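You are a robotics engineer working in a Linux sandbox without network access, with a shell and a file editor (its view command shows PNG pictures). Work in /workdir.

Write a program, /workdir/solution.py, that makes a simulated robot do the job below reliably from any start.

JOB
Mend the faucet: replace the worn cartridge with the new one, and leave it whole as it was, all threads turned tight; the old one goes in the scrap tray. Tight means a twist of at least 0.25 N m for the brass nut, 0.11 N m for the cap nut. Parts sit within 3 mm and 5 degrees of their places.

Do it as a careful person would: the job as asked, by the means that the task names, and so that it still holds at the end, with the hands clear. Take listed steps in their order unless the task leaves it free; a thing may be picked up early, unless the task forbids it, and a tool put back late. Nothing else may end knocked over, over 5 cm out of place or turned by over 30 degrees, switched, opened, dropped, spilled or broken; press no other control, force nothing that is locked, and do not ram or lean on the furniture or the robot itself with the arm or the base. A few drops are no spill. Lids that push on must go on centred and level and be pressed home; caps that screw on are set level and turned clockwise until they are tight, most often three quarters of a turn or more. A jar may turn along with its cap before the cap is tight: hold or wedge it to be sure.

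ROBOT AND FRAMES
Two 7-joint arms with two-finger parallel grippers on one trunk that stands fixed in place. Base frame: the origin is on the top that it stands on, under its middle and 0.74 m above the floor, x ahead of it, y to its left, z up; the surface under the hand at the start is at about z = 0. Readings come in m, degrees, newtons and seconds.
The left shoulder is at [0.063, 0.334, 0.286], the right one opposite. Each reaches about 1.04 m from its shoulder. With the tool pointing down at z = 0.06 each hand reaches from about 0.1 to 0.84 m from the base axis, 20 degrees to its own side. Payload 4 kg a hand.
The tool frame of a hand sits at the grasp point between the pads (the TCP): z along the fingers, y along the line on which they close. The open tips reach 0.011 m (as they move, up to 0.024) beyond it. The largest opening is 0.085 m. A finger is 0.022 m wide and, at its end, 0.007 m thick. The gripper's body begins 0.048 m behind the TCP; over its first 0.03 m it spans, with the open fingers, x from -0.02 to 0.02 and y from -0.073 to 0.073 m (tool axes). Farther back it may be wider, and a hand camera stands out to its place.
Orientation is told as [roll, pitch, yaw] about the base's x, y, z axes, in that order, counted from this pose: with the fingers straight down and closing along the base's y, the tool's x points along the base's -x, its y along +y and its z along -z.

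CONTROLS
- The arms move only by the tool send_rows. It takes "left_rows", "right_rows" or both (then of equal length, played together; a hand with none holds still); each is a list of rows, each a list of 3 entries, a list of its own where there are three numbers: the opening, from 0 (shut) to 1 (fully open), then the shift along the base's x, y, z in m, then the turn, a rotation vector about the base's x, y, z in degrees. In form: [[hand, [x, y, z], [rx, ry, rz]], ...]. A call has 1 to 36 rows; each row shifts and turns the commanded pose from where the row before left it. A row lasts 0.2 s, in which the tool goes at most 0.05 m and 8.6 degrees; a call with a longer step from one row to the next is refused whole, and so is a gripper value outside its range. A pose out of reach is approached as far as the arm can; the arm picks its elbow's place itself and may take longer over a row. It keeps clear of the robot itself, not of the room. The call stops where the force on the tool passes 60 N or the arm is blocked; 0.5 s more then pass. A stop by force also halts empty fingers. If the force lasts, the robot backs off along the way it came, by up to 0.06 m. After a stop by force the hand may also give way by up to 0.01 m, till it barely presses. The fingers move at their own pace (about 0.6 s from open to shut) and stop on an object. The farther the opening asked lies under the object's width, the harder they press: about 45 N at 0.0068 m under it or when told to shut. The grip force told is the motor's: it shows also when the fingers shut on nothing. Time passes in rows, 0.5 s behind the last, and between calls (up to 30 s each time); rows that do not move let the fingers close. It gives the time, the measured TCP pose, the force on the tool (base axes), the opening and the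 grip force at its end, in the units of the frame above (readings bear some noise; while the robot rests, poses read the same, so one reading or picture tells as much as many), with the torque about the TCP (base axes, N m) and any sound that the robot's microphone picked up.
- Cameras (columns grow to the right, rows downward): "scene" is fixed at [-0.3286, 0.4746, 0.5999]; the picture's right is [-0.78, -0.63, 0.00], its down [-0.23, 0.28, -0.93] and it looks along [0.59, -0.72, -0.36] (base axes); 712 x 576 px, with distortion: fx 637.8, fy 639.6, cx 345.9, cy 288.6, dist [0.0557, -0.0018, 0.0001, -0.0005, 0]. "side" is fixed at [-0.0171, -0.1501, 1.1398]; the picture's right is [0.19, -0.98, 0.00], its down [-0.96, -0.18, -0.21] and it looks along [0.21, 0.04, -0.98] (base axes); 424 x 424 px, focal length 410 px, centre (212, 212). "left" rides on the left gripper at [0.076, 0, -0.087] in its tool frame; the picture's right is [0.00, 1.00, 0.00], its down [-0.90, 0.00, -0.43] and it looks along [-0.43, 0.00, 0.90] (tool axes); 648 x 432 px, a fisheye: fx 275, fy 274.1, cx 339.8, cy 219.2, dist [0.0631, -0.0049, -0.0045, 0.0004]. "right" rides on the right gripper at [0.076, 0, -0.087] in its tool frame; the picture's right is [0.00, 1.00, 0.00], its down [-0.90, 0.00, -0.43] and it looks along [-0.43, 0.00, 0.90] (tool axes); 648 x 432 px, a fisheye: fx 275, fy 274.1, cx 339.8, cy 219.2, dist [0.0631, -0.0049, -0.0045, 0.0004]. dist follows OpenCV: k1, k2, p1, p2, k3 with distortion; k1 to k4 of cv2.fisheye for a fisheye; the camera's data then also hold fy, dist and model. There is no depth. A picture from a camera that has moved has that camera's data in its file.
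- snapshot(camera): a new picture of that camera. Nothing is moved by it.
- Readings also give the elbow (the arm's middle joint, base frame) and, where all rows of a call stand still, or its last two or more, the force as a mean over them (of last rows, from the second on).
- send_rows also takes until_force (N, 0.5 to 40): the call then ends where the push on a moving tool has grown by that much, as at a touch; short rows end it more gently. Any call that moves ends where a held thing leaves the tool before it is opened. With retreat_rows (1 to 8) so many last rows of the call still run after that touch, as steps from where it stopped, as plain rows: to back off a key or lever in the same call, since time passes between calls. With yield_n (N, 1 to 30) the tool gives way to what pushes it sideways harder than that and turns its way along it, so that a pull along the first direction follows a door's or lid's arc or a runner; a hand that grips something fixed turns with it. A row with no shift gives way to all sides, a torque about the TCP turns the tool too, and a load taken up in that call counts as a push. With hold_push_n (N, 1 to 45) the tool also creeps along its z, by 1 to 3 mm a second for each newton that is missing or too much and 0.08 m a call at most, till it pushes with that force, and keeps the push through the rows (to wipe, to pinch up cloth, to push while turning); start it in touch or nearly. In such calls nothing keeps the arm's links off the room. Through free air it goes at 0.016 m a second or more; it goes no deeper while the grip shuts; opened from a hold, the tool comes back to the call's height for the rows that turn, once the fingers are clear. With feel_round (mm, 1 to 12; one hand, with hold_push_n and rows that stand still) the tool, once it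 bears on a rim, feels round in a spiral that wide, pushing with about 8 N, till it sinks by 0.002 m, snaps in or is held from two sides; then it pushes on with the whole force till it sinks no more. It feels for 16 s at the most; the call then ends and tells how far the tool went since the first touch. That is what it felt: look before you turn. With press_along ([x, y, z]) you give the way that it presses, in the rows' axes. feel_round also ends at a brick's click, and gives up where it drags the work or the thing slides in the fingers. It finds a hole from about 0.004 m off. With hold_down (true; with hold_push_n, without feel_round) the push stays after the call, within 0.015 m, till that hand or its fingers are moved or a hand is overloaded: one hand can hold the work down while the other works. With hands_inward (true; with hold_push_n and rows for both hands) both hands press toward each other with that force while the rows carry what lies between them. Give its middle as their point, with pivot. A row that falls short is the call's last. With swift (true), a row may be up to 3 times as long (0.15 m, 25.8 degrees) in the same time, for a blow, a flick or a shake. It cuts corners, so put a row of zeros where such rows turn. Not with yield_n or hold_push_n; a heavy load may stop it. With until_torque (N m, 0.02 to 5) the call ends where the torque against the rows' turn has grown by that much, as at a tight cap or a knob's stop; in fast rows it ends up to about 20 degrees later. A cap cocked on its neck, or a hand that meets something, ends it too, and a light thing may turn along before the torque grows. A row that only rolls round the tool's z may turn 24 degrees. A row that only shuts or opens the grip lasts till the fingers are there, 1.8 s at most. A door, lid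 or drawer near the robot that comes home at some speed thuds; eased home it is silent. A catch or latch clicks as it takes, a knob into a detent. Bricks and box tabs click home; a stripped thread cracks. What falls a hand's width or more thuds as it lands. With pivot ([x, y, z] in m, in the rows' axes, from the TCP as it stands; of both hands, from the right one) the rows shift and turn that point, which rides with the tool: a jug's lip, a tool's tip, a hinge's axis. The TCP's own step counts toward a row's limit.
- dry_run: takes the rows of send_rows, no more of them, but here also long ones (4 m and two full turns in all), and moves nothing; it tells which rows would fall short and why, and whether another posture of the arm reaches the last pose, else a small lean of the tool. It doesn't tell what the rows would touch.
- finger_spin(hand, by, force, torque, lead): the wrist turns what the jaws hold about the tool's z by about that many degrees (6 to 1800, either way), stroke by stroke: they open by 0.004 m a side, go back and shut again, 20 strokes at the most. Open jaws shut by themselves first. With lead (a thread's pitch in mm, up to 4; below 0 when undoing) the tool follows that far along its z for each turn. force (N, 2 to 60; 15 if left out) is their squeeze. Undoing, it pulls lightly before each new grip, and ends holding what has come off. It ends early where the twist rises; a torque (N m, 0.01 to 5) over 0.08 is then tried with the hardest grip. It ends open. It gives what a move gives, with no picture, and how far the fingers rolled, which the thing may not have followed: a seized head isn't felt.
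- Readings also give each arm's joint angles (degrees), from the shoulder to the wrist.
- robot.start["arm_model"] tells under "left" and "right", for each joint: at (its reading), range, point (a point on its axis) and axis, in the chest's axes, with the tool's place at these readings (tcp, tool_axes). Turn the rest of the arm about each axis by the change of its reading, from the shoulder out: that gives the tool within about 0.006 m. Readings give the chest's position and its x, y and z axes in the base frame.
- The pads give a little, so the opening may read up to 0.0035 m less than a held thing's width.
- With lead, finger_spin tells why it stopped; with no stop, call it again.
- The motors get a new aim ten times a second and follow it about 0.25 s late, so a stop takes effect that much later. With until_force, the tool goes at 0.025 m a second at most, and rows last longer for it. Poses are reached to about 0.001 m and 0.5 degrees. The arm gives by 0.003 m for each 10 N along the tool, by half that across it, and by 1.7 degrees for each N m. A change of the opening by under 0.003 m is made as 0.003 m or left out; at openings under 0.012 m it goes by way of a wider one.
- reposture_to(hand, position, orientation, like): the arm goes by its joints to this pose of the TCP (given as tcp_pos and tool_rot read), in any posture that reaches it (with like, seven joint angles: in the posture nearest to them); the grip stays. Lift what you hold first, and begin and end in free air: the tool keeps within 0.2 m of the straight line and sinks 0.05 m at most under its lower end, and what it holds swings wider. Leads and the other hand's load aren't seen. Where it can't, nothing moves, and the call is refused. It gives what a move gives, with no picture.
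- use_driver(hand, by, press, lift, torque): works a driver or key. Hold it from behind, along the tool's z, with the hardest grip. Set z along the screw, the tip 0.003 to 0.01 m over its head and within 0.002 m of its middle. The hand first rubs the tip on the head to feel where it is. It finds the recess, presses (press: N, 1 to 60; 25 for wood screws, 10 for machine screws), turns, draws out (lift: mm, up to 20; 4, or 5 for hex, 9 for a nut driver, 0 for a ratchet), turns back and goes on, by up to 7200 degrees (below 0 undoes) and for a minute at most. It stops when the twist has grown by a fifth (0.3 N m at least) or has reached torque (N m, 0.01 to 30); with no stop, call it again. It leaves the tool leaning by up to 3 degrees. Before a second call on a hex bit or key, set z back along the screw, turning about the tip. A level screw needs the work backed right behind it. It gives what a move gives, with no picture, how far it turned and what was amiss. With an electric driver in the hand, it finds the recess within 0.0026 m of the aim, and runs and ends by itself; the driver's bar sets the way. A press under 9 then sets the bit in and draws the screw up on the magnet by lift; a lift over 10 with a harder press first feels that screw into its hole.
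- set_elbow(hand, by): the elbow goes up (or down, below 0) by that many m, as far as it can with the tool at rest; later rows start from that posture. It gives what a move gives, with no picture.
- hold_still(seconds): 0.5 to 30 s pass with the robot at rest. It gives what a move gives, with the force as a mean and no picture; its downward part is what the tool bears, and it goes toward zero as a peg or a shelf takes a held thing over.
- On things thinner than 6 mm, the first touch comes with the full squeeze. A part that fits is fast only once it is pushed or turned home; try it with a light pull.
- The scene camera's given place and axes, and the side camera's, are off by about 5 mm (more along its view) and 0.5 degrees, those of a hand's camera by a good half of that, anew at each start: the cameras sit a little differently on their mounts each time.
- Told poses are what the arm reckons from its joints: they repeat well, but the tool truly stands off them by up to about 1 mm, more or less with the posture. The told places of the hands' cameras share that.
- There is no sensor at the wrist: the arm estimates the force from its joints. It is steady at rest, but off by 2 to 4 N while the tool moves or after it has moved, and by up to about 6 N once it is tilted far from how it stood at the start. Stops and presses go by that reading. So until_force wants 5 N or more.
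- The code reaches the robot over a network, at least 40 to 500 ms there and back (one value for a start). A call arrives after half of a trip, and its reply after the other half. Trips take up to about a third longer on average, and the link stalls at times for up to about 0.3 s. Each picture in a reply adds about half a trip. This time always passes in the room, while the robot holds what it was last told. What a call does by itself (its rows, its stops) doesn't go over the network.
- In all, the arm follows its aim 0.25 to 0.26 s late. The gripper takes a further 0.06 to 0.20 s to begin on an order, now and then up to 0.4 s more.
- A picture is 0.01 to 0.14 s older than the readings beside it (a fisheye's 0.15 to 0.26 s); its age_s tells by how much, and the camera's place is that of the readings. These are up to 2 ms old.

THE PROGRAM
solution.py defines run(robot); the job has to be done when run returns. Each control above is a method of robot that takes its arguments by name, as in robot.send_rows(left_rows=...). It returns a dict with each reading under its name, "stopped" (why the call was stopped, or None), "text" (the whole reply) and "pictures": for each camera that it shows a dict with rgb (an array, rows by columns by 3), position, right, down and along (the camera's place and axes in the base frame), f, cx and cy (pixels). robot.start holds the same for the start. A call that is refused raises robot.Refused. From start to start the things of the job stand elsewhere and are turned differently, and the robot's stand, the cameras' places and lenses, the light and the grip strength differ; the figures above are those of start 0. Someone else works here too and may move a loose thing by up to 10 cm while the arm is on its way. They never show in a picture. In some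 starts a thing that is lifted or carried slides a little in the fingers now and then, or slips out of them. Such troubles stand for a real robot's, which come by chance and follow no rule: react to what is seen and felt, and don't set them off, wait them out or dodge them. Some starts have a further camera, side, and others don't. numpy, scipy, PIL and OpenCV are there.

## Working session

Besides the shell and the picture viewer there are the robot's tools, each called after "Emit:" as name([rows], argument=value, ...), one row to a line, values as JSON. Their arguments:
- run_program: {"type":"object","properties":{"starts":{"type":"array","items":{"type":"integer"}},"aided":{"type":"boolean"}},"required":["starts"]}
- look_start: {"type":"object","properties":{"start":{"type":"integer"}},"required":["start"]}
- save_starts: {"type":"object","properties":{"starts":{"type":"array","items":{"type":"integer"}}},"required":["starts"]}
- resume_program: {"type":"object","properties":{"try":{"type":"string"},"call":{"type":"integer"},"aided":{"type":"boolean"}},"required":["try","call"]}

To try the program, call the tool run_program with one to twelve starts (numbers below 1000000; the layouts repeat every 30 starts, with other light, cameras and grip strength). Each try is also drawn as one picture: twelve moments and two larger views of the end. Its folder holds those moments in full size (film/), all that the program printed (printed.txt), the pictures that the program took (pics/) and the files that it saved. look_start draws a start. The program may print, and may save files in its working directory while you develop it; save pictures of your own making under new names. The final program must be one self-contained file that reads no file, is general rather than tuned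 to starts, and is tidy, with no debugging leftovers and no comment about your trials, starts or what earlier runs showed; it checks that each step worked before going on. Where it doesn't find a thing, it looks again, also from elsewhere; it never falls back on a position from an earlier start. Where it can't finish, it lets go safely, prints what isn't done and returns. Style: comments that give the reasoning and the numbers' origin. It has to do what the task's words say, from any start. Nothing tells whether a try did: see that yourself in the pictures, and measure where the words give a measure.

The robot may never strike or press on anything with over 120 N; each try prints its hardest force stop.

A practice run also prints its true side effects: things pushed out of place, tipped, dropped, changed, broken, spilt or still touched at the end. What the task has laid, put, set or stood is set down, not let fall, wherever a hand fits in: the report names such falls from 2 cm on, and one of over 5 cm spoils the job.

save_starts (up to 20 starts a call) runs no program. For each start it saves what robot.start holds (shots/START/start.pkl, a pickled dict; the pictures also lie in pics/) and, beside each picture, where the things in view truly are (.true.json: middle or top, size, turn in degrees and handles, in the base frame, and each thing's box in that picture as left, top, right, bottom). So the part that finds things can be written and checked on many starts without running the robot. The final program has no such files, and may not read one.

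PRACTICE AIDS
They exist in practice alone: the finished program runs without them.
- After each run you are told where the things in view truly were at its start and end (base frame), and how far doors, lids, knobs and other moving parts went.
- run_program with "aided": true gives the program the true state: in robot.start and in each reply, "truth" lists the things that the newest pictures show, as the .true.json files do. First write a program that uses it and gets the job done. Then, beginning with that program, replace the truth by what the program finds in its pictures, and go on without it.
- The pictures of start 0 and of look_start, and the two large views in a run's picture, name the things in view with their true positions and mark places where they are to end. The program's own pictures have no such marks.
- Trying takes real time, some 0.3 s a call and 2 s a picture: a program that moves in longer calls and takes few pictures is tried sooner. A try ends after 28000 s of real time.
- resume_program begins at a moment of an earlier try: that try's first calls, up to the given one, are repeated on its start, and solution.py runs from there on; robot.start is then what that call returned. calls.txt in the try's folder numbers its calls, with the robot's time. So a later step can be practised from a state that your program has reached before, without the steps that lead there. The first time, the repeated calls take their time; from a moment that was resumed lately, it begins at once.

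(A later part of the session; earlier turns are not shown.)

```bash
cd /workdir; ls; ls src bak dev; wc -l src/*.py bak/src_014/*.py; cat dev/build.sh
```

```text
__pycache__
bak
dev
pics
runs
shots
solution.py
src
start0
tmp
bak:
src_014

dev:
build.sh
drop.py
e1.py
e2.py
e3.py
e4.py
e5.py
e6.py
e7.py
e8.py
e9.py
fake.py
ih.py
job0.py
lib0.py
mont.py
pr.sh
sh.py
shapes.py
short.sh
stat.py
t_cal.py
t_cal2.py
t_fake.py
t_geo.py
t_geo2.py
t_geo3.py
t_hand.py
t_inhand.py
t_lie.py
t_map.py
t_neg.py
t_noise.py
t_pad.py
t_part.py
t_slab.py
t_survey.py
tail.py
v0.py
v1.py

src:
00_head.py
10_arm.py
20_sight.py
30_parts.py
35_find.py
40_bench.py
50_job.py
    19 src/00_head.py
   281 src/10_arm.py
   259 src/20_sight.py
   114 src/30_parts.py
   198 src/35_find.py
   130 src/40_bench.py
   502 src/50_job.py
    19 bak/src_014/00_head.py
   277 bak/src_014/10_arm.py
   241 bak/src_014/20_sight.py
    98 bak/src_014/30_parts.py
   188 bak/src_014/35_find.py
   130 bak/src_014/40_bench.py
   502 bak/src_014/50_job.py
  2958 total
cd /workdir; cat src/*.py $1 > solution.py; python -m py_compile solution.py && wc -l solution.py
```

```bash
cd /workdir; cat src/00*.py src/10*.py
```

```text
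"""Replaces the faucet's worn cartridge.

The right arm does the work and sees with its own camera. It finds the faucet,
the new cartridge and the tray, and learns on the faucet how that camera sits.
Cap nut, lever, dome and brass nut come off and are laid on free spots of the
bench; the worn cartridge goes in the tray; the new one and the four parts go
on in the reverse order. A loose part is looked for anew before each grip and
measured in the fingers before it is fitted, so one that was moved, slid or
dropped is simply fetched from where it is.
"""
import copy
import functools
from dataclasses import dataclass

import cv2
import numpy as np
from scipy import ndimage
from scipy.optimize import least_squares
from scipy.spatial.transform import Rotation

# ---------------------------------------------------------------------------
# Poses (4 x 4 matrices; metres and degrees)
# ---------------------------------------------------------------------------

UP = np.array([0.0, 0.0, 1.0])
FINGERS_DOWN = np.diag([-1.0, 1.0, -1.0])  # the tool's axes at orientation [0, 0, 0]


def turned(vector):
    return Rotation.from_rotvec(vector, degrees=True).as_matrix()


def frame(position=(0, 0, 0), rotation=np.eye(3)):
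    pose = np.eye(4)
    pose[:3, :3], pose[:3, 3] = rotation, position
    return pose


def tool_pose(position, yaw, tilt=0.0):
    """Tilt turns the hand about its closing line; above 0 it raises the camera."""
    return frame(position, turned(yaw * UP) @ turned([0, tilt, 0]) @ FINGERS_DOWN)


def shifted(pose, shift):
    return frame(pose[:3, 3] + shift, pose[:3, :3])


def at_height(pose, z):
    return shifted(pose, (z - pose[2, 3]) * UP)


def spun(pose, angle, centre):
    """The pose turned about the vertical through centre."""
    centre = np.array([centre[0], centre[1], 0.0])
    rotation = turned(angle * UP)
    return frame(centre - rotation @ centre, rotation) @ pose


def placed(pose, points):
    return np.asarray(points) @ pose[:3, :3].T + pose[:3, 3]


def turn_between(start, end):
    """The rotation vector that takes one pose's axes to the other's."""
    return Rotation.from_matrix(end[:3, :3] @ start[:3, :3].T).as_rotvec(degrees=True)


def level_distance(a, b):
    return np.linalg.norm(a[:2, 3] - b[:2, 3])


def bearing(vector):
    return np.degrees(np.arctan2(vector[1], vector[0]))


def wrapped(angle):
    return (angle + 180.0) % 360.0 - 180.0


def unit(vectors):
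    return vectors / np.linalg.norm(vectors, axis=-1, keepdims=True)


def angle_between(a, b):
    return np.degrees(np.arccos(np.clip(unit(a) @ unit(b), -1, 1)))


# ---------------------------------------------------------------------------
# One arm
# ---------------------------------------------------------------------------

WIDEST = 0.085


class Trouble(Exception):
    """A step did not work."""


class Lost(Trouble):
    """A part is not where it should be."""


def tip_reach(gap):
    """How far the fingertips stand beyond the TCP.

    They swing on 57 mm links, from 11 mm when open to 24 mm when shut.
    """
    return 0.011 + 0.942 * (np.sqrt(0.05715 ** 2 - (gap / 2 - 0.005) ** 2) - 0.0431)


class Arm:
    """Moves one arm and keeps track of the pose that it was last told to take."""

    # A row's limits, with a little in hand. Rolls keep to them too: the arm
    # swings its elbow to help with a faster one, which costs accuracy.
    STEP, TURN = 0.045, 8.3

    def __init__(self, robot, side):
        self.robot, self.side = robot, side
        self.reply = robot.start
        model = robot.start["arm_model"][side]
        points = np.array(model["point"]) + robot.start["chest position"]
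        self.shoulder = np.array([points[0, 0], points[0, 1], points[1, 2]])
        self.upper_arm = np.linalg.norm(points[3] - points[1])
        self.forearm = np.linalg.norm(points[5] - points[3])
        self.hand = np.linalg.norm(np.subtract(model["tcp"], model["point"][5]))
        self.limits = np.array(model["range"])
        self.mirror = np.sign(model["axis"][0][2])  # the arms count joints 1 and 7 in opposite senses
        self.aim = self.pose
        self.gap = WIDEST
        self.holding = None  # the width of what the fingers should have between them
        self.sounds = []

    def read(self, name):
        return self.reply[f"{self.side}_{name}"]

    @property
    def pose(self):
        rotation = Rotation.from_euler("xyz", self.read("tool_rot"), degrees=True).as_matrix()
        return frame(self.read("tcp_pos"), rotation @ FINGERS_DOWN)

    @property
    def push(self):
        """The upward force on the tool."""
        return self.read("wrist_force")[2]

    # The arm works with its elbow up. A pose is then best told by its distance
    # and bearing from the shoulder, its height, the wrist's roll and the lean
    # of the tool: paths that are straight in these keep off the arm's own
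    # column and never wind the wrist beyond its range.

    def _polar(self, pose):
        offset = pose[:3, 3] - self.shoulder
        x, y, z, w = Rotation.from_matrix(pose[:3, :3] @ FINGERS_DOWN).as_quat()
        yaw = 2 * np.degrees(np.arctan2(z, w))
        lean = Rotation.from_matrix(turned(-yaw * UP) @ pose[:3, :3] @ FINGERS_DOWN).as_rotvec(degrees=True)
        roll = wrapped(yaw - bearing(offset) + 180)
        return np.array([np.hypot(*offset[:2]), bearing(offset), pose[2, 3], roll, lean[0], lean[1]])

    def _unpolar(self, polar):
        distance, direction, z, roll, lean_x, lean_y = polar
        position = self.shoulder + turned(direction * UP)[:, 0] * distance
        rotation = turned((roll + direction - 180) * UP) @ turned([lean_x, lean_y, 0]) @ FINGERS_DOWN
        return frame([position[0], position[1], z], rotation)

    def roll_of(self, pose):
        """The wrist's roll: 0 with the camera on the far side from the shoulder."""
        return self._polar(pose)[3]

    def rolled(self, position, roll):
        """The fingers-down pose at a position with that roll."""
        return tool_pose(position, roll + bearing(np.subtract(position, self.shoulder)) - 180)

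    def path(self, start, goal, step=STEP):
        """The poses, a row apart, that lead from start to goal."""
        a, b = self._polar(start), self._polar(goal)
        count = 1
        while True:
            poses = [self._unpolar(a + (b - a) * k / count) for k in range(1, count + 1)]
            excess = max(max(np.linalg.norm((q - p)[:3, 3]) / step, np.linalg.norm(turn_between(p, q)) / self.TURN)
                         for p, q in zip([start] + poses, poses))
            if excess <= 1:
                return poses
            count = max(count + 1, int(count * excess))

    def posture(self, pose):
        """The elbow-up joint angles for a pose and the forearm's two ends, or None where the arm can't take it."""
        wrist = pose[:3, 3] - self.hand * pose[:3, 2] - self.shoulder
        span, out = np.linalg.norm(wrist), np.hypot(*wrist[:2])
        a, b = self.upper_arm, self.forearm
        elbow = np.degrees(np.arccos(np.clip((span ** 2 - a * a - b * b) / (2 * a * b), -1, 1)))
        inner = np.degrees(np.arccos(np.clip((span ** 2 + a * a - b * b) / (2 * a * span), -1, 1)))
        shoulder = angle_between(wrist, UP) - inner
        forearm = turned(bearing(wrist) * UP) @ turned([0, shoulder + elbow, 0])
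        hand = forearm.T @ pose[:3, :3]
        bend = angle_between(hand[:, 2], UP)
        twist, roll = bearing(hand[:, 2]), wrapped(bearing(hand[2] * [-1, 1, 0]) - 180)
        joints = np.array([self.mirror * bearing(wrist), shoulder, 0, elbow,
                           -self.mirror * twist, bend, -self.mirror * roll])
        spare = np.minimum(joints - self.limits[:, 0], self.limits[:, 1] - joints)
        # Near the first joint's axis and with elbow or wrist straight, small moves take large swings.
        if out < 0.13 or elbow < 25 or bend < 10 or (spare < [30, 5, 0, 0.3, 60, 5, 20]).any():
            return None
        return joints, self.shoulder + [wrist - b * forearm[:, 2], wrist]

    def _note(self, reply):
        self.reply = reply
        self.sounds += [line for line in reply["text"].splitlines() if line.startswith("heard")]
        stopped = reply["stopped"]
        if stopped and "on the row's line" in stopped:
            self.aim = at_height(self.aim, self.pose[2, 3])
        elif stopped:
            self.aim = self.pose
        if self.holding and (self.read("opening") < self.holding - 0.004 or "left the tool" in (stopped or "")):
            self.holding = None
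            raise Lost("it slipped out of the fingers")
        return stopped

    def _play(self, poses, **options):
        """Sends a row for each pose; returns why it stopped early, or None."""
        for first in range(0, len(poses), 36):
            part = poses[first:first + 36]
            rows = [[self.gap / WIDEST, (q - p)[:3, 3].tolist(), turn_between(p, q).tolist()]
                    for p, q in zip([self.aim] + part, part)]
            reply = self.robot.send_rows(**{f"{self.side}_rows": rows}, **options)
            self.aim = part[-1]
            if "short by" in reply["text"] and not reply["stopped"]:
                reply = dict(reply, stopped="the pose is out of reach")
            stopped = self._note(reply)
            if stopped:
                return stopped
        return None

    def _go(self, goal, step, **options):
        for _ in range(3):
            # A still row lets the arm settle. A part that was let go a moment ago can be reported as lost.
            stopped = self._play(self.path(self.aim, goal, step) + [goal], **options)
            if "left the tool" not in (stopped or ""):
                break
        return stopped

    def move(self, goal, step=STEP):
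        """Goes through free air."""
        stopped = self._go(goal, step)
        if stopped:
            raise Trouble(f"the {self.side} arm was stopped: {stopped}")
        # Rows are relative, so the aim could drift from the robot's. Misses
        # of 0.5 mm are mere friction and count little; larger ones count in full.
        miss, turn = (self.pose - self.aim)[:3, 3], turn_between(self.aim, self.pose)
        self.aim = frame(self.aim[:3, 3] + miss ** 3 / (miss ** 2 + 0.0012 ** 2),
                         turned(turn ** 3 / (turn ** 2 + 0.7 ** 2)) @ self.aim[:3, :3])

    def rise(self, z, step=STEP):
        if self.aim[2, 3] < z - 0.005:
            self.move(at_height(self.aim, z), step)

    def nudge(self, rise):
        """One small step up or down, in touch with something."""
        self._play([shifted(self.aim, rise * UP)])

    def lower(self, goal, force=7.0, step=0.003):
        """Sinks slowly toward the goal; tells whether it touched something on the way."""
        return bool(self._go(goal, step, until_force=force))

    def feel(self, force=10.0):
        """Bears on a rim, feels round for the hole and goes down in it."""
        self._play([self.aim] * 2, hold_push_n=force, feel_round=4, press_along=(-UP).tolist())
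        self.aim = self.pose

    def twist(self, angle, centre, rise=0.0):
        """Turns the hand about the vertical through centre, rising as it goes."""
        count = int(np.ceil(abs(angle) / self.TURN))
        stopped = self._play([shifted(spun(self.aim, angle * k / count, centre), rise * k / count * UP)
                              for k in range(1, count + 1)])
        if stopped:
            raise Trouble(f"the turn was stopped: {stopped}")

    def set_gap(self, gap):
        self.gap, self.holding = float(np.clip(gap, 0, WIDEST)), None
        self._play([self.aim])

    def grip(self, width, squeeze=0.014):
        """Shuts on something of that width, which has to be there."""
        self.set_gap(width - squeeze)
        if abs(self.read("opening") - width) > 0.0035 or self.read("grasp_force") < 10:
            raise Lost(f"the fingers shut to {self.read('opening') * 1000:.0f} mm, not on it")
        self.holding = self.read("opening")

    def unfold(self, goal):
        """Goes to the goal in the elbow-up posture, whatever the posture was."""
        orientation = Rotation.from_matrix(goal[:3, :3] @ FINGERS_DOWN).as_euler("xyz", degrees=True)
        reply = self.robot.reposture_to(hand=self.side, position=goal[:3, 3].tolist(),
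                                        orientation=orientation.tolist(), like=self.posture(goal)[0].tolist())
        self.aim = goal
        self._note(reply)

    def keep_elbow_up(self):
        """Brings back an elbow that has wandered sideways; the third joint's angle shows that."""
        if abs(self.read("joint angles")[2]) > 35:
            self._note(self.robot.set_elbow(hand=self.side, by=0.3))
```

```bash
cd /workdir; cat src/20*.py src/30*.py
```

```text
# ---------------------------------------------------------------------------
# Pictures from a hand's camera
# ---------------------------------------------------------------------------

FINE, COARSE = 1.0, 2.0  # blurs in pixels, for searches in steps of about one pixel and of three


def grid(half, cell):
    """Points on a level rectangle round the origin, rows along y."""
    x, y = np.meshgrid(*[np.arange(-round(h / cell), round(h / cell) + 1) * cell for h in half])
    return np.stack([x, y, np.zeros_like(x)], -1)


def circle(radius, count):
    angles = np.linspace(0, 2 * np.pi, count, endpoint=False)
    return radius * np.c_[np.cos(angles), np.sin(angles), np.zeros(count)]


def moved(pose, change):
    """The pose shifted along and turned about its own axes."""
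    return pose @ frame(change[:3], turned(change[3:]))


def sampled(image, pixels):
    """The image between its pixels; 0 outside."""
    return ndimage.map_coordinates(image, [pixels[..., 1], pixels[..., 0]], order=1)


def told_place(picture):
    axes = Rotation.from_matrix(np.c_[picture["right"], picture["down"], picture["along"]])
    return frame(picture["position"], axes.as_matrix())


class View:
    """One picture, with the tool's pose and the gap between the fingers as they were."""

    def __init__(self, picture, tool, gap, mount):
        self.lens, self.tool, self.gap = picture, tool, gap
        self.mount = mount  # the camera's pose in the tool's frame; all its views share it
        self.rgb = picture["rgb"].astype(np.float32)
        # On a root scale an edge between two blacks counts as much as one between two greys.
        self.tones = np.sqrt(cv2.GaussianBlur(self.rgb, (0, 0), 0.6) + 8)

    @property
    def camera(self):
        return self.tool @ self.mount

    def remounted(self, change):
        view = copy.copy(self)
        view.mount = moved(self.mount, change)
        return view

    def project(self, points):
        camera, lens = self.camera, self.lens
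        x, y, z = np.moveaxis((points - camera[:3, 3]) @ camera[:3, :3], -1, 0)
        out = np.hypot(x, y) + 1e-12
        angle = np.minimum(np.arctan2(out, z), 1.5)
        scale = angle * np.polyval([*lens["dist"][::-1], 1], angle ** 2) / out
        return np.stack([lens["cx"] + lens["f"] * scale * x, lens["cy"] + lens["fy"] * scale * y], -1)

    def pixel_at(self, point):
        """How wide a pixel is at a point."""
        return np.linalg.norm(self.camera[:3, 3] - point) / self.lens["f"]

    def shows(self, points):
        """Whether points lie in the picture and aren't behind the gripper."""
        pixels = self.project(points)
        shown = ((pixels > 4) & (pixels < np.subtract(self.rgb.shape[1::-1], 5))).all(-1)
        shown &= np.hypot(pixels[..., 0] - self.lens["cx"], pixels[..., 1] - self.lens["cy"]) < 1.16 * self.lens["f"]
        to_tool = np.linalg.inv(self.tool)
        eye = placed(to_tool, self.camera[:3, 3])
        rays = placed(to_tool, points) - eye
        rays[..., 1] = np.abs(rays[..., 1]) + 1e-9  # the gripper's halves mirror each other
        eye[1] = 0.0
        pad, tip = self.gap / 2, tip_reach(self.gap)
        for box in (([-0.012, pad - 0.0005, -0.05], [0.012, pad + 0.017, tip + 0.001]),  # finger
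                    ([-0.021, pad - 0.002, -0.09], [0.021, pad + 0.042, tip - 0.042]),  # its links
                    ([-0.04, 0.0, -0.12], [0.035, 0.07, -0.063])):  # body
            low, high = ((np.array(corner) - eye) / rays for corner in box)
            shown &= np.minimum(low, high).max(-1) > np.minimum(np.maximum(low, high).min(-1), 1)
        return shown

    def colours(self, pixels, image=None):
        image = self.rgb if image is None else image
        return np.stack([sampled(image[..., k], pixels) for k in range(3)], -1)

    def edge_ways(self):
        """For each blur and pixel: the direction across the edge there, as a doubled angle, short where it is faint."""
        down, right = np.gradient(self.tones, axis=(0, 1))
        slope = right + 1j * down
        way, power = (slope ** 2).sum(-1), (np.abs(slope) ** 2).sum(-1)
        return {blur: ndimage.gaussian_filter(way, blur) / (ndimage.gaussian_filter(power, blur) + 0.2 ** 2)
                for blur in (FINE, COARSE)}

    def roughness(self):
        """Per pixel: by what share the brightness changes to the next."""
        return np.hypot(*np.gradient(cv2.GaussianBlur(np.log(self.rgb.mean(-1) + 10), (0, 0), 1.2)))

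    def tints(self):
        """Per pixel: the logarithm of its colour against the bench's, which takes out light and colour cast."""
        below = (grid((0.25, 0.25), 0.01) + self.tool[:3, 3] * [1, 1, 0]).reshape(-1, 3)
        pixels = self.project(below[self.shows(below)])
        plain = sampled(self.roughness, pixels) < 0.02
        bench = np.median(self.colours(pixels[plain]) if plain.any() else self.rgb.reshape(-1, 3), 0)
        return np.log((cv2.GaussianBlur(self.rgb, (0, 0), 1.2) + 10) / (bench + 10))

    def bare(self):
        """Per pixel: 1 on wide, plain stretches of the bench's colour, in light or shade."""
        brightness = self.tints.mean(-1)
        plain = (np.ptp(self.tints, axis=-1) < 0.09) & (np.abs(brightness + 0.1) < 0.45) & (self.roughness < 0.022)
        disc = cv2.getStructuringElement(cv2.MORPH_ELLIPSE, (7, 7))
        stretches, _ = ndimage.label(cv2.erode(plain.astype(np.uint8), disc))
        wide = (np.bincount(stretches.ravel()) > 2500)[stretches] & (stretches > 0)
        return cv2.dilate(wide.astype(np.float32), disc)

    def is_bare(self, points):
        return sampled(self.bare, self.project(points)) > 0.5

    def tinted(self, tint, points):
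        """Whether the picture has that tint at the points."""
        return tint(*np.moveaxis(self.colours(self.project(points), self.tints), -1, 0)) & self.shows(points)

    def edge_fit(self, points, ways, blur):
        """For each point: 1 if a clear edge runs through it along its way, -1 if one runs across."""
        here = self.project(points)
        along = (self.project(points + 1e-4 * ways) - here) @ [1, 1j]
        pixels = np.clip(np.round(here), 0, np.subtract(self.rgb.shape[1::-1], 1)).astype(int)
        return -(self.edge_ways[blur][pixels[..., 1], pixels[..., 0]] * along.conj() / along).real

    def edge_offsets(self, pixels, normals, reach):
        """For each pixel: how far along its normal the likeliest edge lies, and how clear it is (0 to 1)."""
        steps = np.arange(-reach - 1, reach + 1.01, 0.5)
        across = pixels[:, None] + steps[:, None] * normals[:, None]
        along = normals[:, None, ::-1] * [1, -1]
        profile = np.mean([self.colours(across + k * along, self.tones) for k in (-1, 0, 1)], 0)
        slope = np.linalg.norm(profile[:, 2:] - profile[:, :-2], axis=-1)
        before, here, after, steps = slope[:, :-2], slope[:, 1:-1], slope[:, 2:], steps[2:-2]
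        clear = here ** 2 / (here ** 2 + 0.3 ** 2) * ((here >= before) & (here > after))  # grain stays under 0.2
        best = np.argmax(clear * here ** 0.3 * np.exp(-(steps / reach) ** 2), 1)
        before, here, after, clear = (a[np.arange(len(best)), best] for a in (before, here, after, clear))
        return steps[best] + 0.25 * (after - before) / np.maximum(2 * here - before - after, 1e-6), clear


class Eye:
    """A hand's camera."""

    def __init__(self, arm):
        self.arm = arm
        self.mount = np.linalg.inv(arm.pose) @ told_place(arm.robot.start["pictures"][arm.side])
        self.offsets = [self.mount[:3, 3].copy()]

    def look(self):
        picture = self.arm.robot.snapshot(camera=self.arm.side)["pictures"][self.arm.side]
        # The camera's told place is a second reading of the tool's, so their mean is steadier than either.
        tool = self.arm.pose
        self.offsets.append(placed(np.linalg.inv(tool), picture["position"]))
        tool = tool @ frame((self.offsets[-1] - np.mean(self.offsets, 0)) / 2)
        return View(picture, tool, self.arm.read("opening"), self.mount)


class Shape:
    """The edges that a thing shows, in its own frame.

    drums: (radius, bottom, top, bore) of the upright tubes that it is made of,
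    rings: (radius, height) of the circles that show on it, or (radius, height, x, y),
    flanks: for how many of the drums, from the first, the outline counts too,
    bar: two opposite corners of a bar that stands out along x.
    """

    def __init__(self, drums, rings, flanks=1, bar=None):
        self.drums, self.rings, self.flanks, self.bar = drums, rings, flanks, bar

    def lines(self, eye):
        """The ends of the straight edges, as seen from the eye."""
        lines = []
        for radius, bottom, top, _ in self.drums[:self.flanks]:
            graze = np.degrees(np.arccos(min(radius / np.hypot(*eye[:2]), 1)))
            for side in (-1, 1):
                foot = turned((bearing(eye) + side * graze) * UP)[:, 0] * radius
                lines.append((foot + bottom * UP, foot + top * UP))
        if self.bar:
            (root, end), sides, levels = np.transpose(self.bar)
            lines += [([root, y, z], [end, y, z]) for y in sides for z in levels]
            lines += [([end, sides[0], z], [end, sides[1], z]) for z in levels]
        return np.array(lines, float)

    def edges(self, view, pose):
        """Points on the edges that the view shows, 2.5 mm apart as it sees them, and the edges' directions there."""
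        eye = placed(np.linalg.inv(pose), view.camera[:3, 3])
        points, ways = [], []
        for radius, z, x, y in ((*ring, 0, 0)[:4] for ring in self.rings):
            spokes = circle(1, int(16 + 2500 * radius))
            points.append(radius * spokes + [x, y, z])
            ways.append(np.cross(UP, spokes))
        for start, end in self.lines(eye):
            points.append(np.linspace(start, end, int(2.5 + 400 * np.linalg.norm(np.cross(end - start, unit(eye)))))[1:-1])
            ways.append(np.tile(unit(end - start), (len(points[-1]), 1)))
        points, ways = np.vstack(points), np.vstack(ways)
        rays = points[:, None] + np.geomspace(0.001, 0.2, 60)[:, None] * unit(eye - points)[:, None]
        out, height = np.hypot(rays[..., 0], rays[..., 1]), rays[..., 2]
        inside = ((rays > self.bar[0]) & (rays < self.bar[1])).all(-1) if self.bar else False
        for radius, bottom, top, bore in self.drums:
            inside = inside | (out < radius - 0.0001) & (out >= bore) & (height > bottom) & (height < top)
        shown = ~inside.any(1) & view.shows(placed(pose, points))
        return points[shown], ways[shown]


def matches(view, shape, pose, shifts, blur=FINE):
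    """How well the shape's edges fit the picture (1 at best) for each of the shifts of its pose."""
    points, ways = (a[::1 + len(a) // int(90 / blur)] for a in shape.edges(view, pose))
    fits = view.edge_fit(placed(pose, points) + shifts[:, None], ways @ pose[:3, :3].T, blur)
    return fits.sum(1) / max(len(points), 20)


def sought(view, shape, pose, within):
    """The pose shifted, level, to where the shape's edges fit best, and how well they fit there."""
    shifts = grid((within, within), view.pixel_at(pose[:3, 3])).reshape(-1, 3)
    fits = matches(view, shape, pose, shifts)
    return shifted(pose, shifts[fits.argmax()]), fits.max()


def align(scene, spread, reaches):
    """Fits numbers so that the edges of known shapes lie on those in the pictures.

    scene(numbers) lists (view, shape, pose); the numbers are expected within
    spread of 0. Edges are sought within each of the reaches (pixels) in turn.
    Returns the numbers and, for each entry of the scene, the share of its edges that was found.
    """
    spread = np.array(spread, float)
    scaled = np.zeros(len(spread))
    for reach in reaches:
        entries = scene(scaled * spread)
        edges = [shape.edges(view, pose) for view, shape, pose in entries]

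        def pixels(numbers, slide=0.0):
            return np.vstack([view.project(placed(pose, points + slide * ways))
                              for (view, _, pose), (points, ways) in zip(scene(numbers * spread), edges)])

        here = pixels(scaled)
        normals = unit((pixels(scaled, 1e-4) - here)[:, ::-1] * [1, -1])
        cuts = np.cumsum([len(points) for points, _ in edges])[:-1]
        offsets, clear = np.hstack([view.edge_offsets(p, n, reach) for (view, _, _), p, n
                                    in zip(entries, np.split(here, cuts), np.split(normals, cuts))])
        slopes = np.stack([((pixels(scaled + 1e-3 * one) - here) * normals).sum(1) / 1e-3
                           for one in np.eye(len(spread))], 1)
        step = np.zeros(len(spread))
        for leeway in reach * np.array([1, 0.6, 0.4, 0.3, 0.25, 0.25]):
            weights = clear / (1 + ((offsets - slopes @ step) / leeway) ** 2) ** 2
            weighed = slopes.T * weights
            step = np.linalg.solve(weighed @ slopes + np.eye(len(spread)), weighed @ offsets - scaled)
        scaled = scaled + step
    found = clear * (np.abs(offsets - slopes @ step) < 0.8)
    return scaled * spread, [part.sum() / max(len(part), 10) for part in np.split(found, cuts)]


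# ---------------------------------------------------------------------------
# The faucet and its parts
#
# Sizes were measured with the fingers and the hand's camera. A part's frame
# has its origin in the middle of its foot and z up its axis; the faucet's lies
# on the bench under that axis, with x along spout and handle.
# ---------------------------------------------------------------------------

def black(red, green, blue):
    return np.maximum(red, np.maximum(green, blue)) < -0.35


def yellow(red, green, blue):
    return (green - blue > 0.3) & (red - green < 0.45) & (red > -0.3)


def bright_blue(red, green, blue):
    return (blue - red > 0.55) & (blue > -0.55)


def bright_red(red, green, blue):
    return (red - green > 0.65) & (green - blue < 0.3)


def drab(red, green, blue):
    return ~(bright_blue(red, green, blue) | bright_red(red, green, blue))


def colourless(red, green, blue):
    return drab(red, green, blue) & ~yellow(red, green, blue)


@dataclass(eq=False)
class Part:
    name: str
    width: float  # where the fingers take it
    height: float
    pinch: float  # the height of the grip's middle above its foot
    low: float  # the fingertips stay this far above its foot
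    seat: float  # the height of its foot in the whole faucet
    rest: float  # how far above its seat it rests before it is turned or pressed home
    snag: float  # the highest that its foot is when it can catch on something on the way down
    shape: Shape
    balls: list  # (x, y, z, radius) of balls that stand for its bulk
    tint: object  # its colour
    lies: list  # the turns from upright with which it can come to rest
    pitch: float = 0.0  # of its thread
    tight: float = 0.0  # the twist that its thread needs
    press_gap: float = 0.0  # the gap at which the fingertips press it home

    def grasp(self, yaw, tilt=0.0):
        """The tool's pose in the part's frame; a tilted finger's corner keeps as high as a straight one's end."""
        rotation = tool_pose(0, yaw, tilt)[:3, :3]
        tilt = np.radians(tilt)
        beyond = (self.pinch - self.low - 0.011 * abs(np.sin(tilt))) / np.cos(tilt)
        return frame(self.pinch * UP - rotation[:, 2] * (tip_reach(self.width) - beyond), rotation)

    def resting(self, rotation):
        """Its pose with that turn, on a level top and with the middle of its first drum over the origin."""
        rise, slope = rotation[2, 2], np.hypot(*rotation[2, :2])
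        lowest = min(z * rise - radius * slope for radius, z in self.shape.rings)
        return at_height(frame(-rotation @ self.waist, rotation), -lowest)

    @property
    def waist(self):
        return np.mean(self.shape.drums[0][1:3]) * UP


UPRIGHT, ON_SIDE, UPSIDE_DOWN = (turned([0, angle, 0]) for angle in (0, -90, -180))
# A lever is nearly in balance on its hub; it also lies tipped forward, on the end of its handle.
LEVER_LIES = [UPRIGHT, turned([0, 11, 0]), UPSIDE_DOWN] + [turned([0, 7, 0]) @ turned([x, 0, 0]) for x in (-90, 90)]

CARTRIDGE = [(0.0172, 0, 0.044, 0), (0.0126, 0.044, 0.062, 0), (0.0049, 0.062, 0.088, 0), (0.0034, 0.088, 0.099, 0)]
CARTRIDGE_RINGS = [(0.0172, 0), (0.017, 0.0442), (0.0127, 0.0442), (0.0126, 0.062)]
CARTRIDGE_BALLS = [(0, 0, 0.012, 0.018), (0, 0, 0.035, 0.018), (0, 0, 0.055, 0.013), (0, 0, 0.075, 0.007),
                   (0, 0, 0.093, 0.007)]

CAP = Part("cap nut", 0.027, 0.015, pinch=0.008, low=0.002, seat=0.189, rest=0.0045, snag=0.2,
           shape=Shape([(0.0127, 0, 0.0118, 0), (0.0105, 0, 0.0147, 0)],
                       [(0.0106, 0.0148), (0.0127, 0.0119), (0.0132, 0), (0.0034, 0)]),
           balls=[(0, 0, 0.005, 0.014)], tint=black, lies=[UPRIGHT, ON_SIDE, UPSIDE_DOWN], pitch=0.001, tight=0.11)
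LEVER = Part("lever", 0.040, 0.026, pinch=0.013, low=0.003, seat=0.163, rest=0.0015, snag=0.2,
             shape=Shape([(0.0195, 0, 0.026, 0)], [(0.0196, 0.0261), (0.0056, 0.026), (0.02, 0), (0.0083, 0)],
                         bar=([0.021, -0.0076, 0.0155], [0.095, 0.0076, 0.0225])),
             balls=[(0, 0, 0.01, 0.021)] + [(x, 0, 0.017, 0.01) for x in (0.033, 0.051, 0.069, 0.087)],
             tint=colourless, lies=LEVER_LIES, press_gap=0.018)
DOME = Part("dome", 0.055, 0.032, pinch=0.012, low=0.004, seat=0.129, rest=0.0013, snag=0.162,
            shape=Shape([(0.027, 0, 0.018, 0.023), (0.0245, 0.018, 0.026, 0.02), (0.02, 0.026, 0.031, 0.015)],
                        [(0.0274, 0), (0.0133, 0.0322)], flanks=0),
            balls=[(0, 0, 0.008, 0.028)], tint=colourless, lies=[UPRIGHT, UPSIDE_DOWN], press_gap=0.028)
NUT = Part("brass nut", 0.047, 0.018, pinch=0.009, low=0.002, seat=0.130, rest=0.0043, snag=0.162,
           shape=Shape([(0.0235, 0, 0.0178, 0.0211), (0.0235, 0.015, 0.0178, 0.0132)],
                       [(0.0236, 0.0178), (0.0131, 0.018), (0.0237, 0), (0.021, 0), (0.0131, 0.0149)]),
           balls=[(0, 0, 0.003, 0.024)], tint=yellow, lies=[UPRIGHT, ON_SIDE, UPSIDE_DOWN], pitch=0.0015, tight=0.25)
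WORN = Part("worn cartridge", 0.025, 0.1, pinch=0.056, low=0.048, seat=0.098, rest=0.0, snag=0.142,
            shape=Shape(CARTRIDGE, CARTRIDGE_RINGS, flanks=4),
            balls=CARTRIDGE_BALLS, tint=drab, lies=[UPRIGHT, ON_SIDE])
NEW = Part("new cartridge", 0.025, 0.1, pinch=0.056, low=0.048, seat=0.098, rest=0.0, snag=0.142,
           shape=Shape(CARTRIDGE, CARTRIDGE_RINGS + [(0.0171, 0.0068)], flanks=4),
           balls=CARTRIDGE_BALLS, tint=bright_blue, lies=[UPRIGHT, ON_SIDE])

THREAD = 1080  # both nuts have three turns from first bite to seat

# The faucet stands on a slab of 0.22 by 0.14 m with a dark screw in each corner.
SLAB_TOP = 0.03
SCREWS = np.array([[x, y, SLAB_TOP] for x in (-0.055, 0.135) for y in (-0.055, 0.055)])
SLAB = Shape([(0.028, SLAB_TOP, 0.16, 0), (0.021, 0.16, 0.204, 0)], [(0.004, z, x, y) for x, y, z in SCREWS], flanks=0)
# The cap's foot merges with its own image in the chrome, and the cap hides the lever's hole.
SEATED_CAP = Shape(CAP.shape.drums, CAP.shape.rings[:2], flanks=0)
CAPPED_LEVER = Shape([(0.0135, 0.026, 0.041, 0), *LEVER.shape.drums], [(0.0195, 0.026)], 0, LEVER.shape.bar)

TRAY_HALF, TRAY_RIM, TRAY_FLOOR = (0.065, 0.055), 0.032, 0.004
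```

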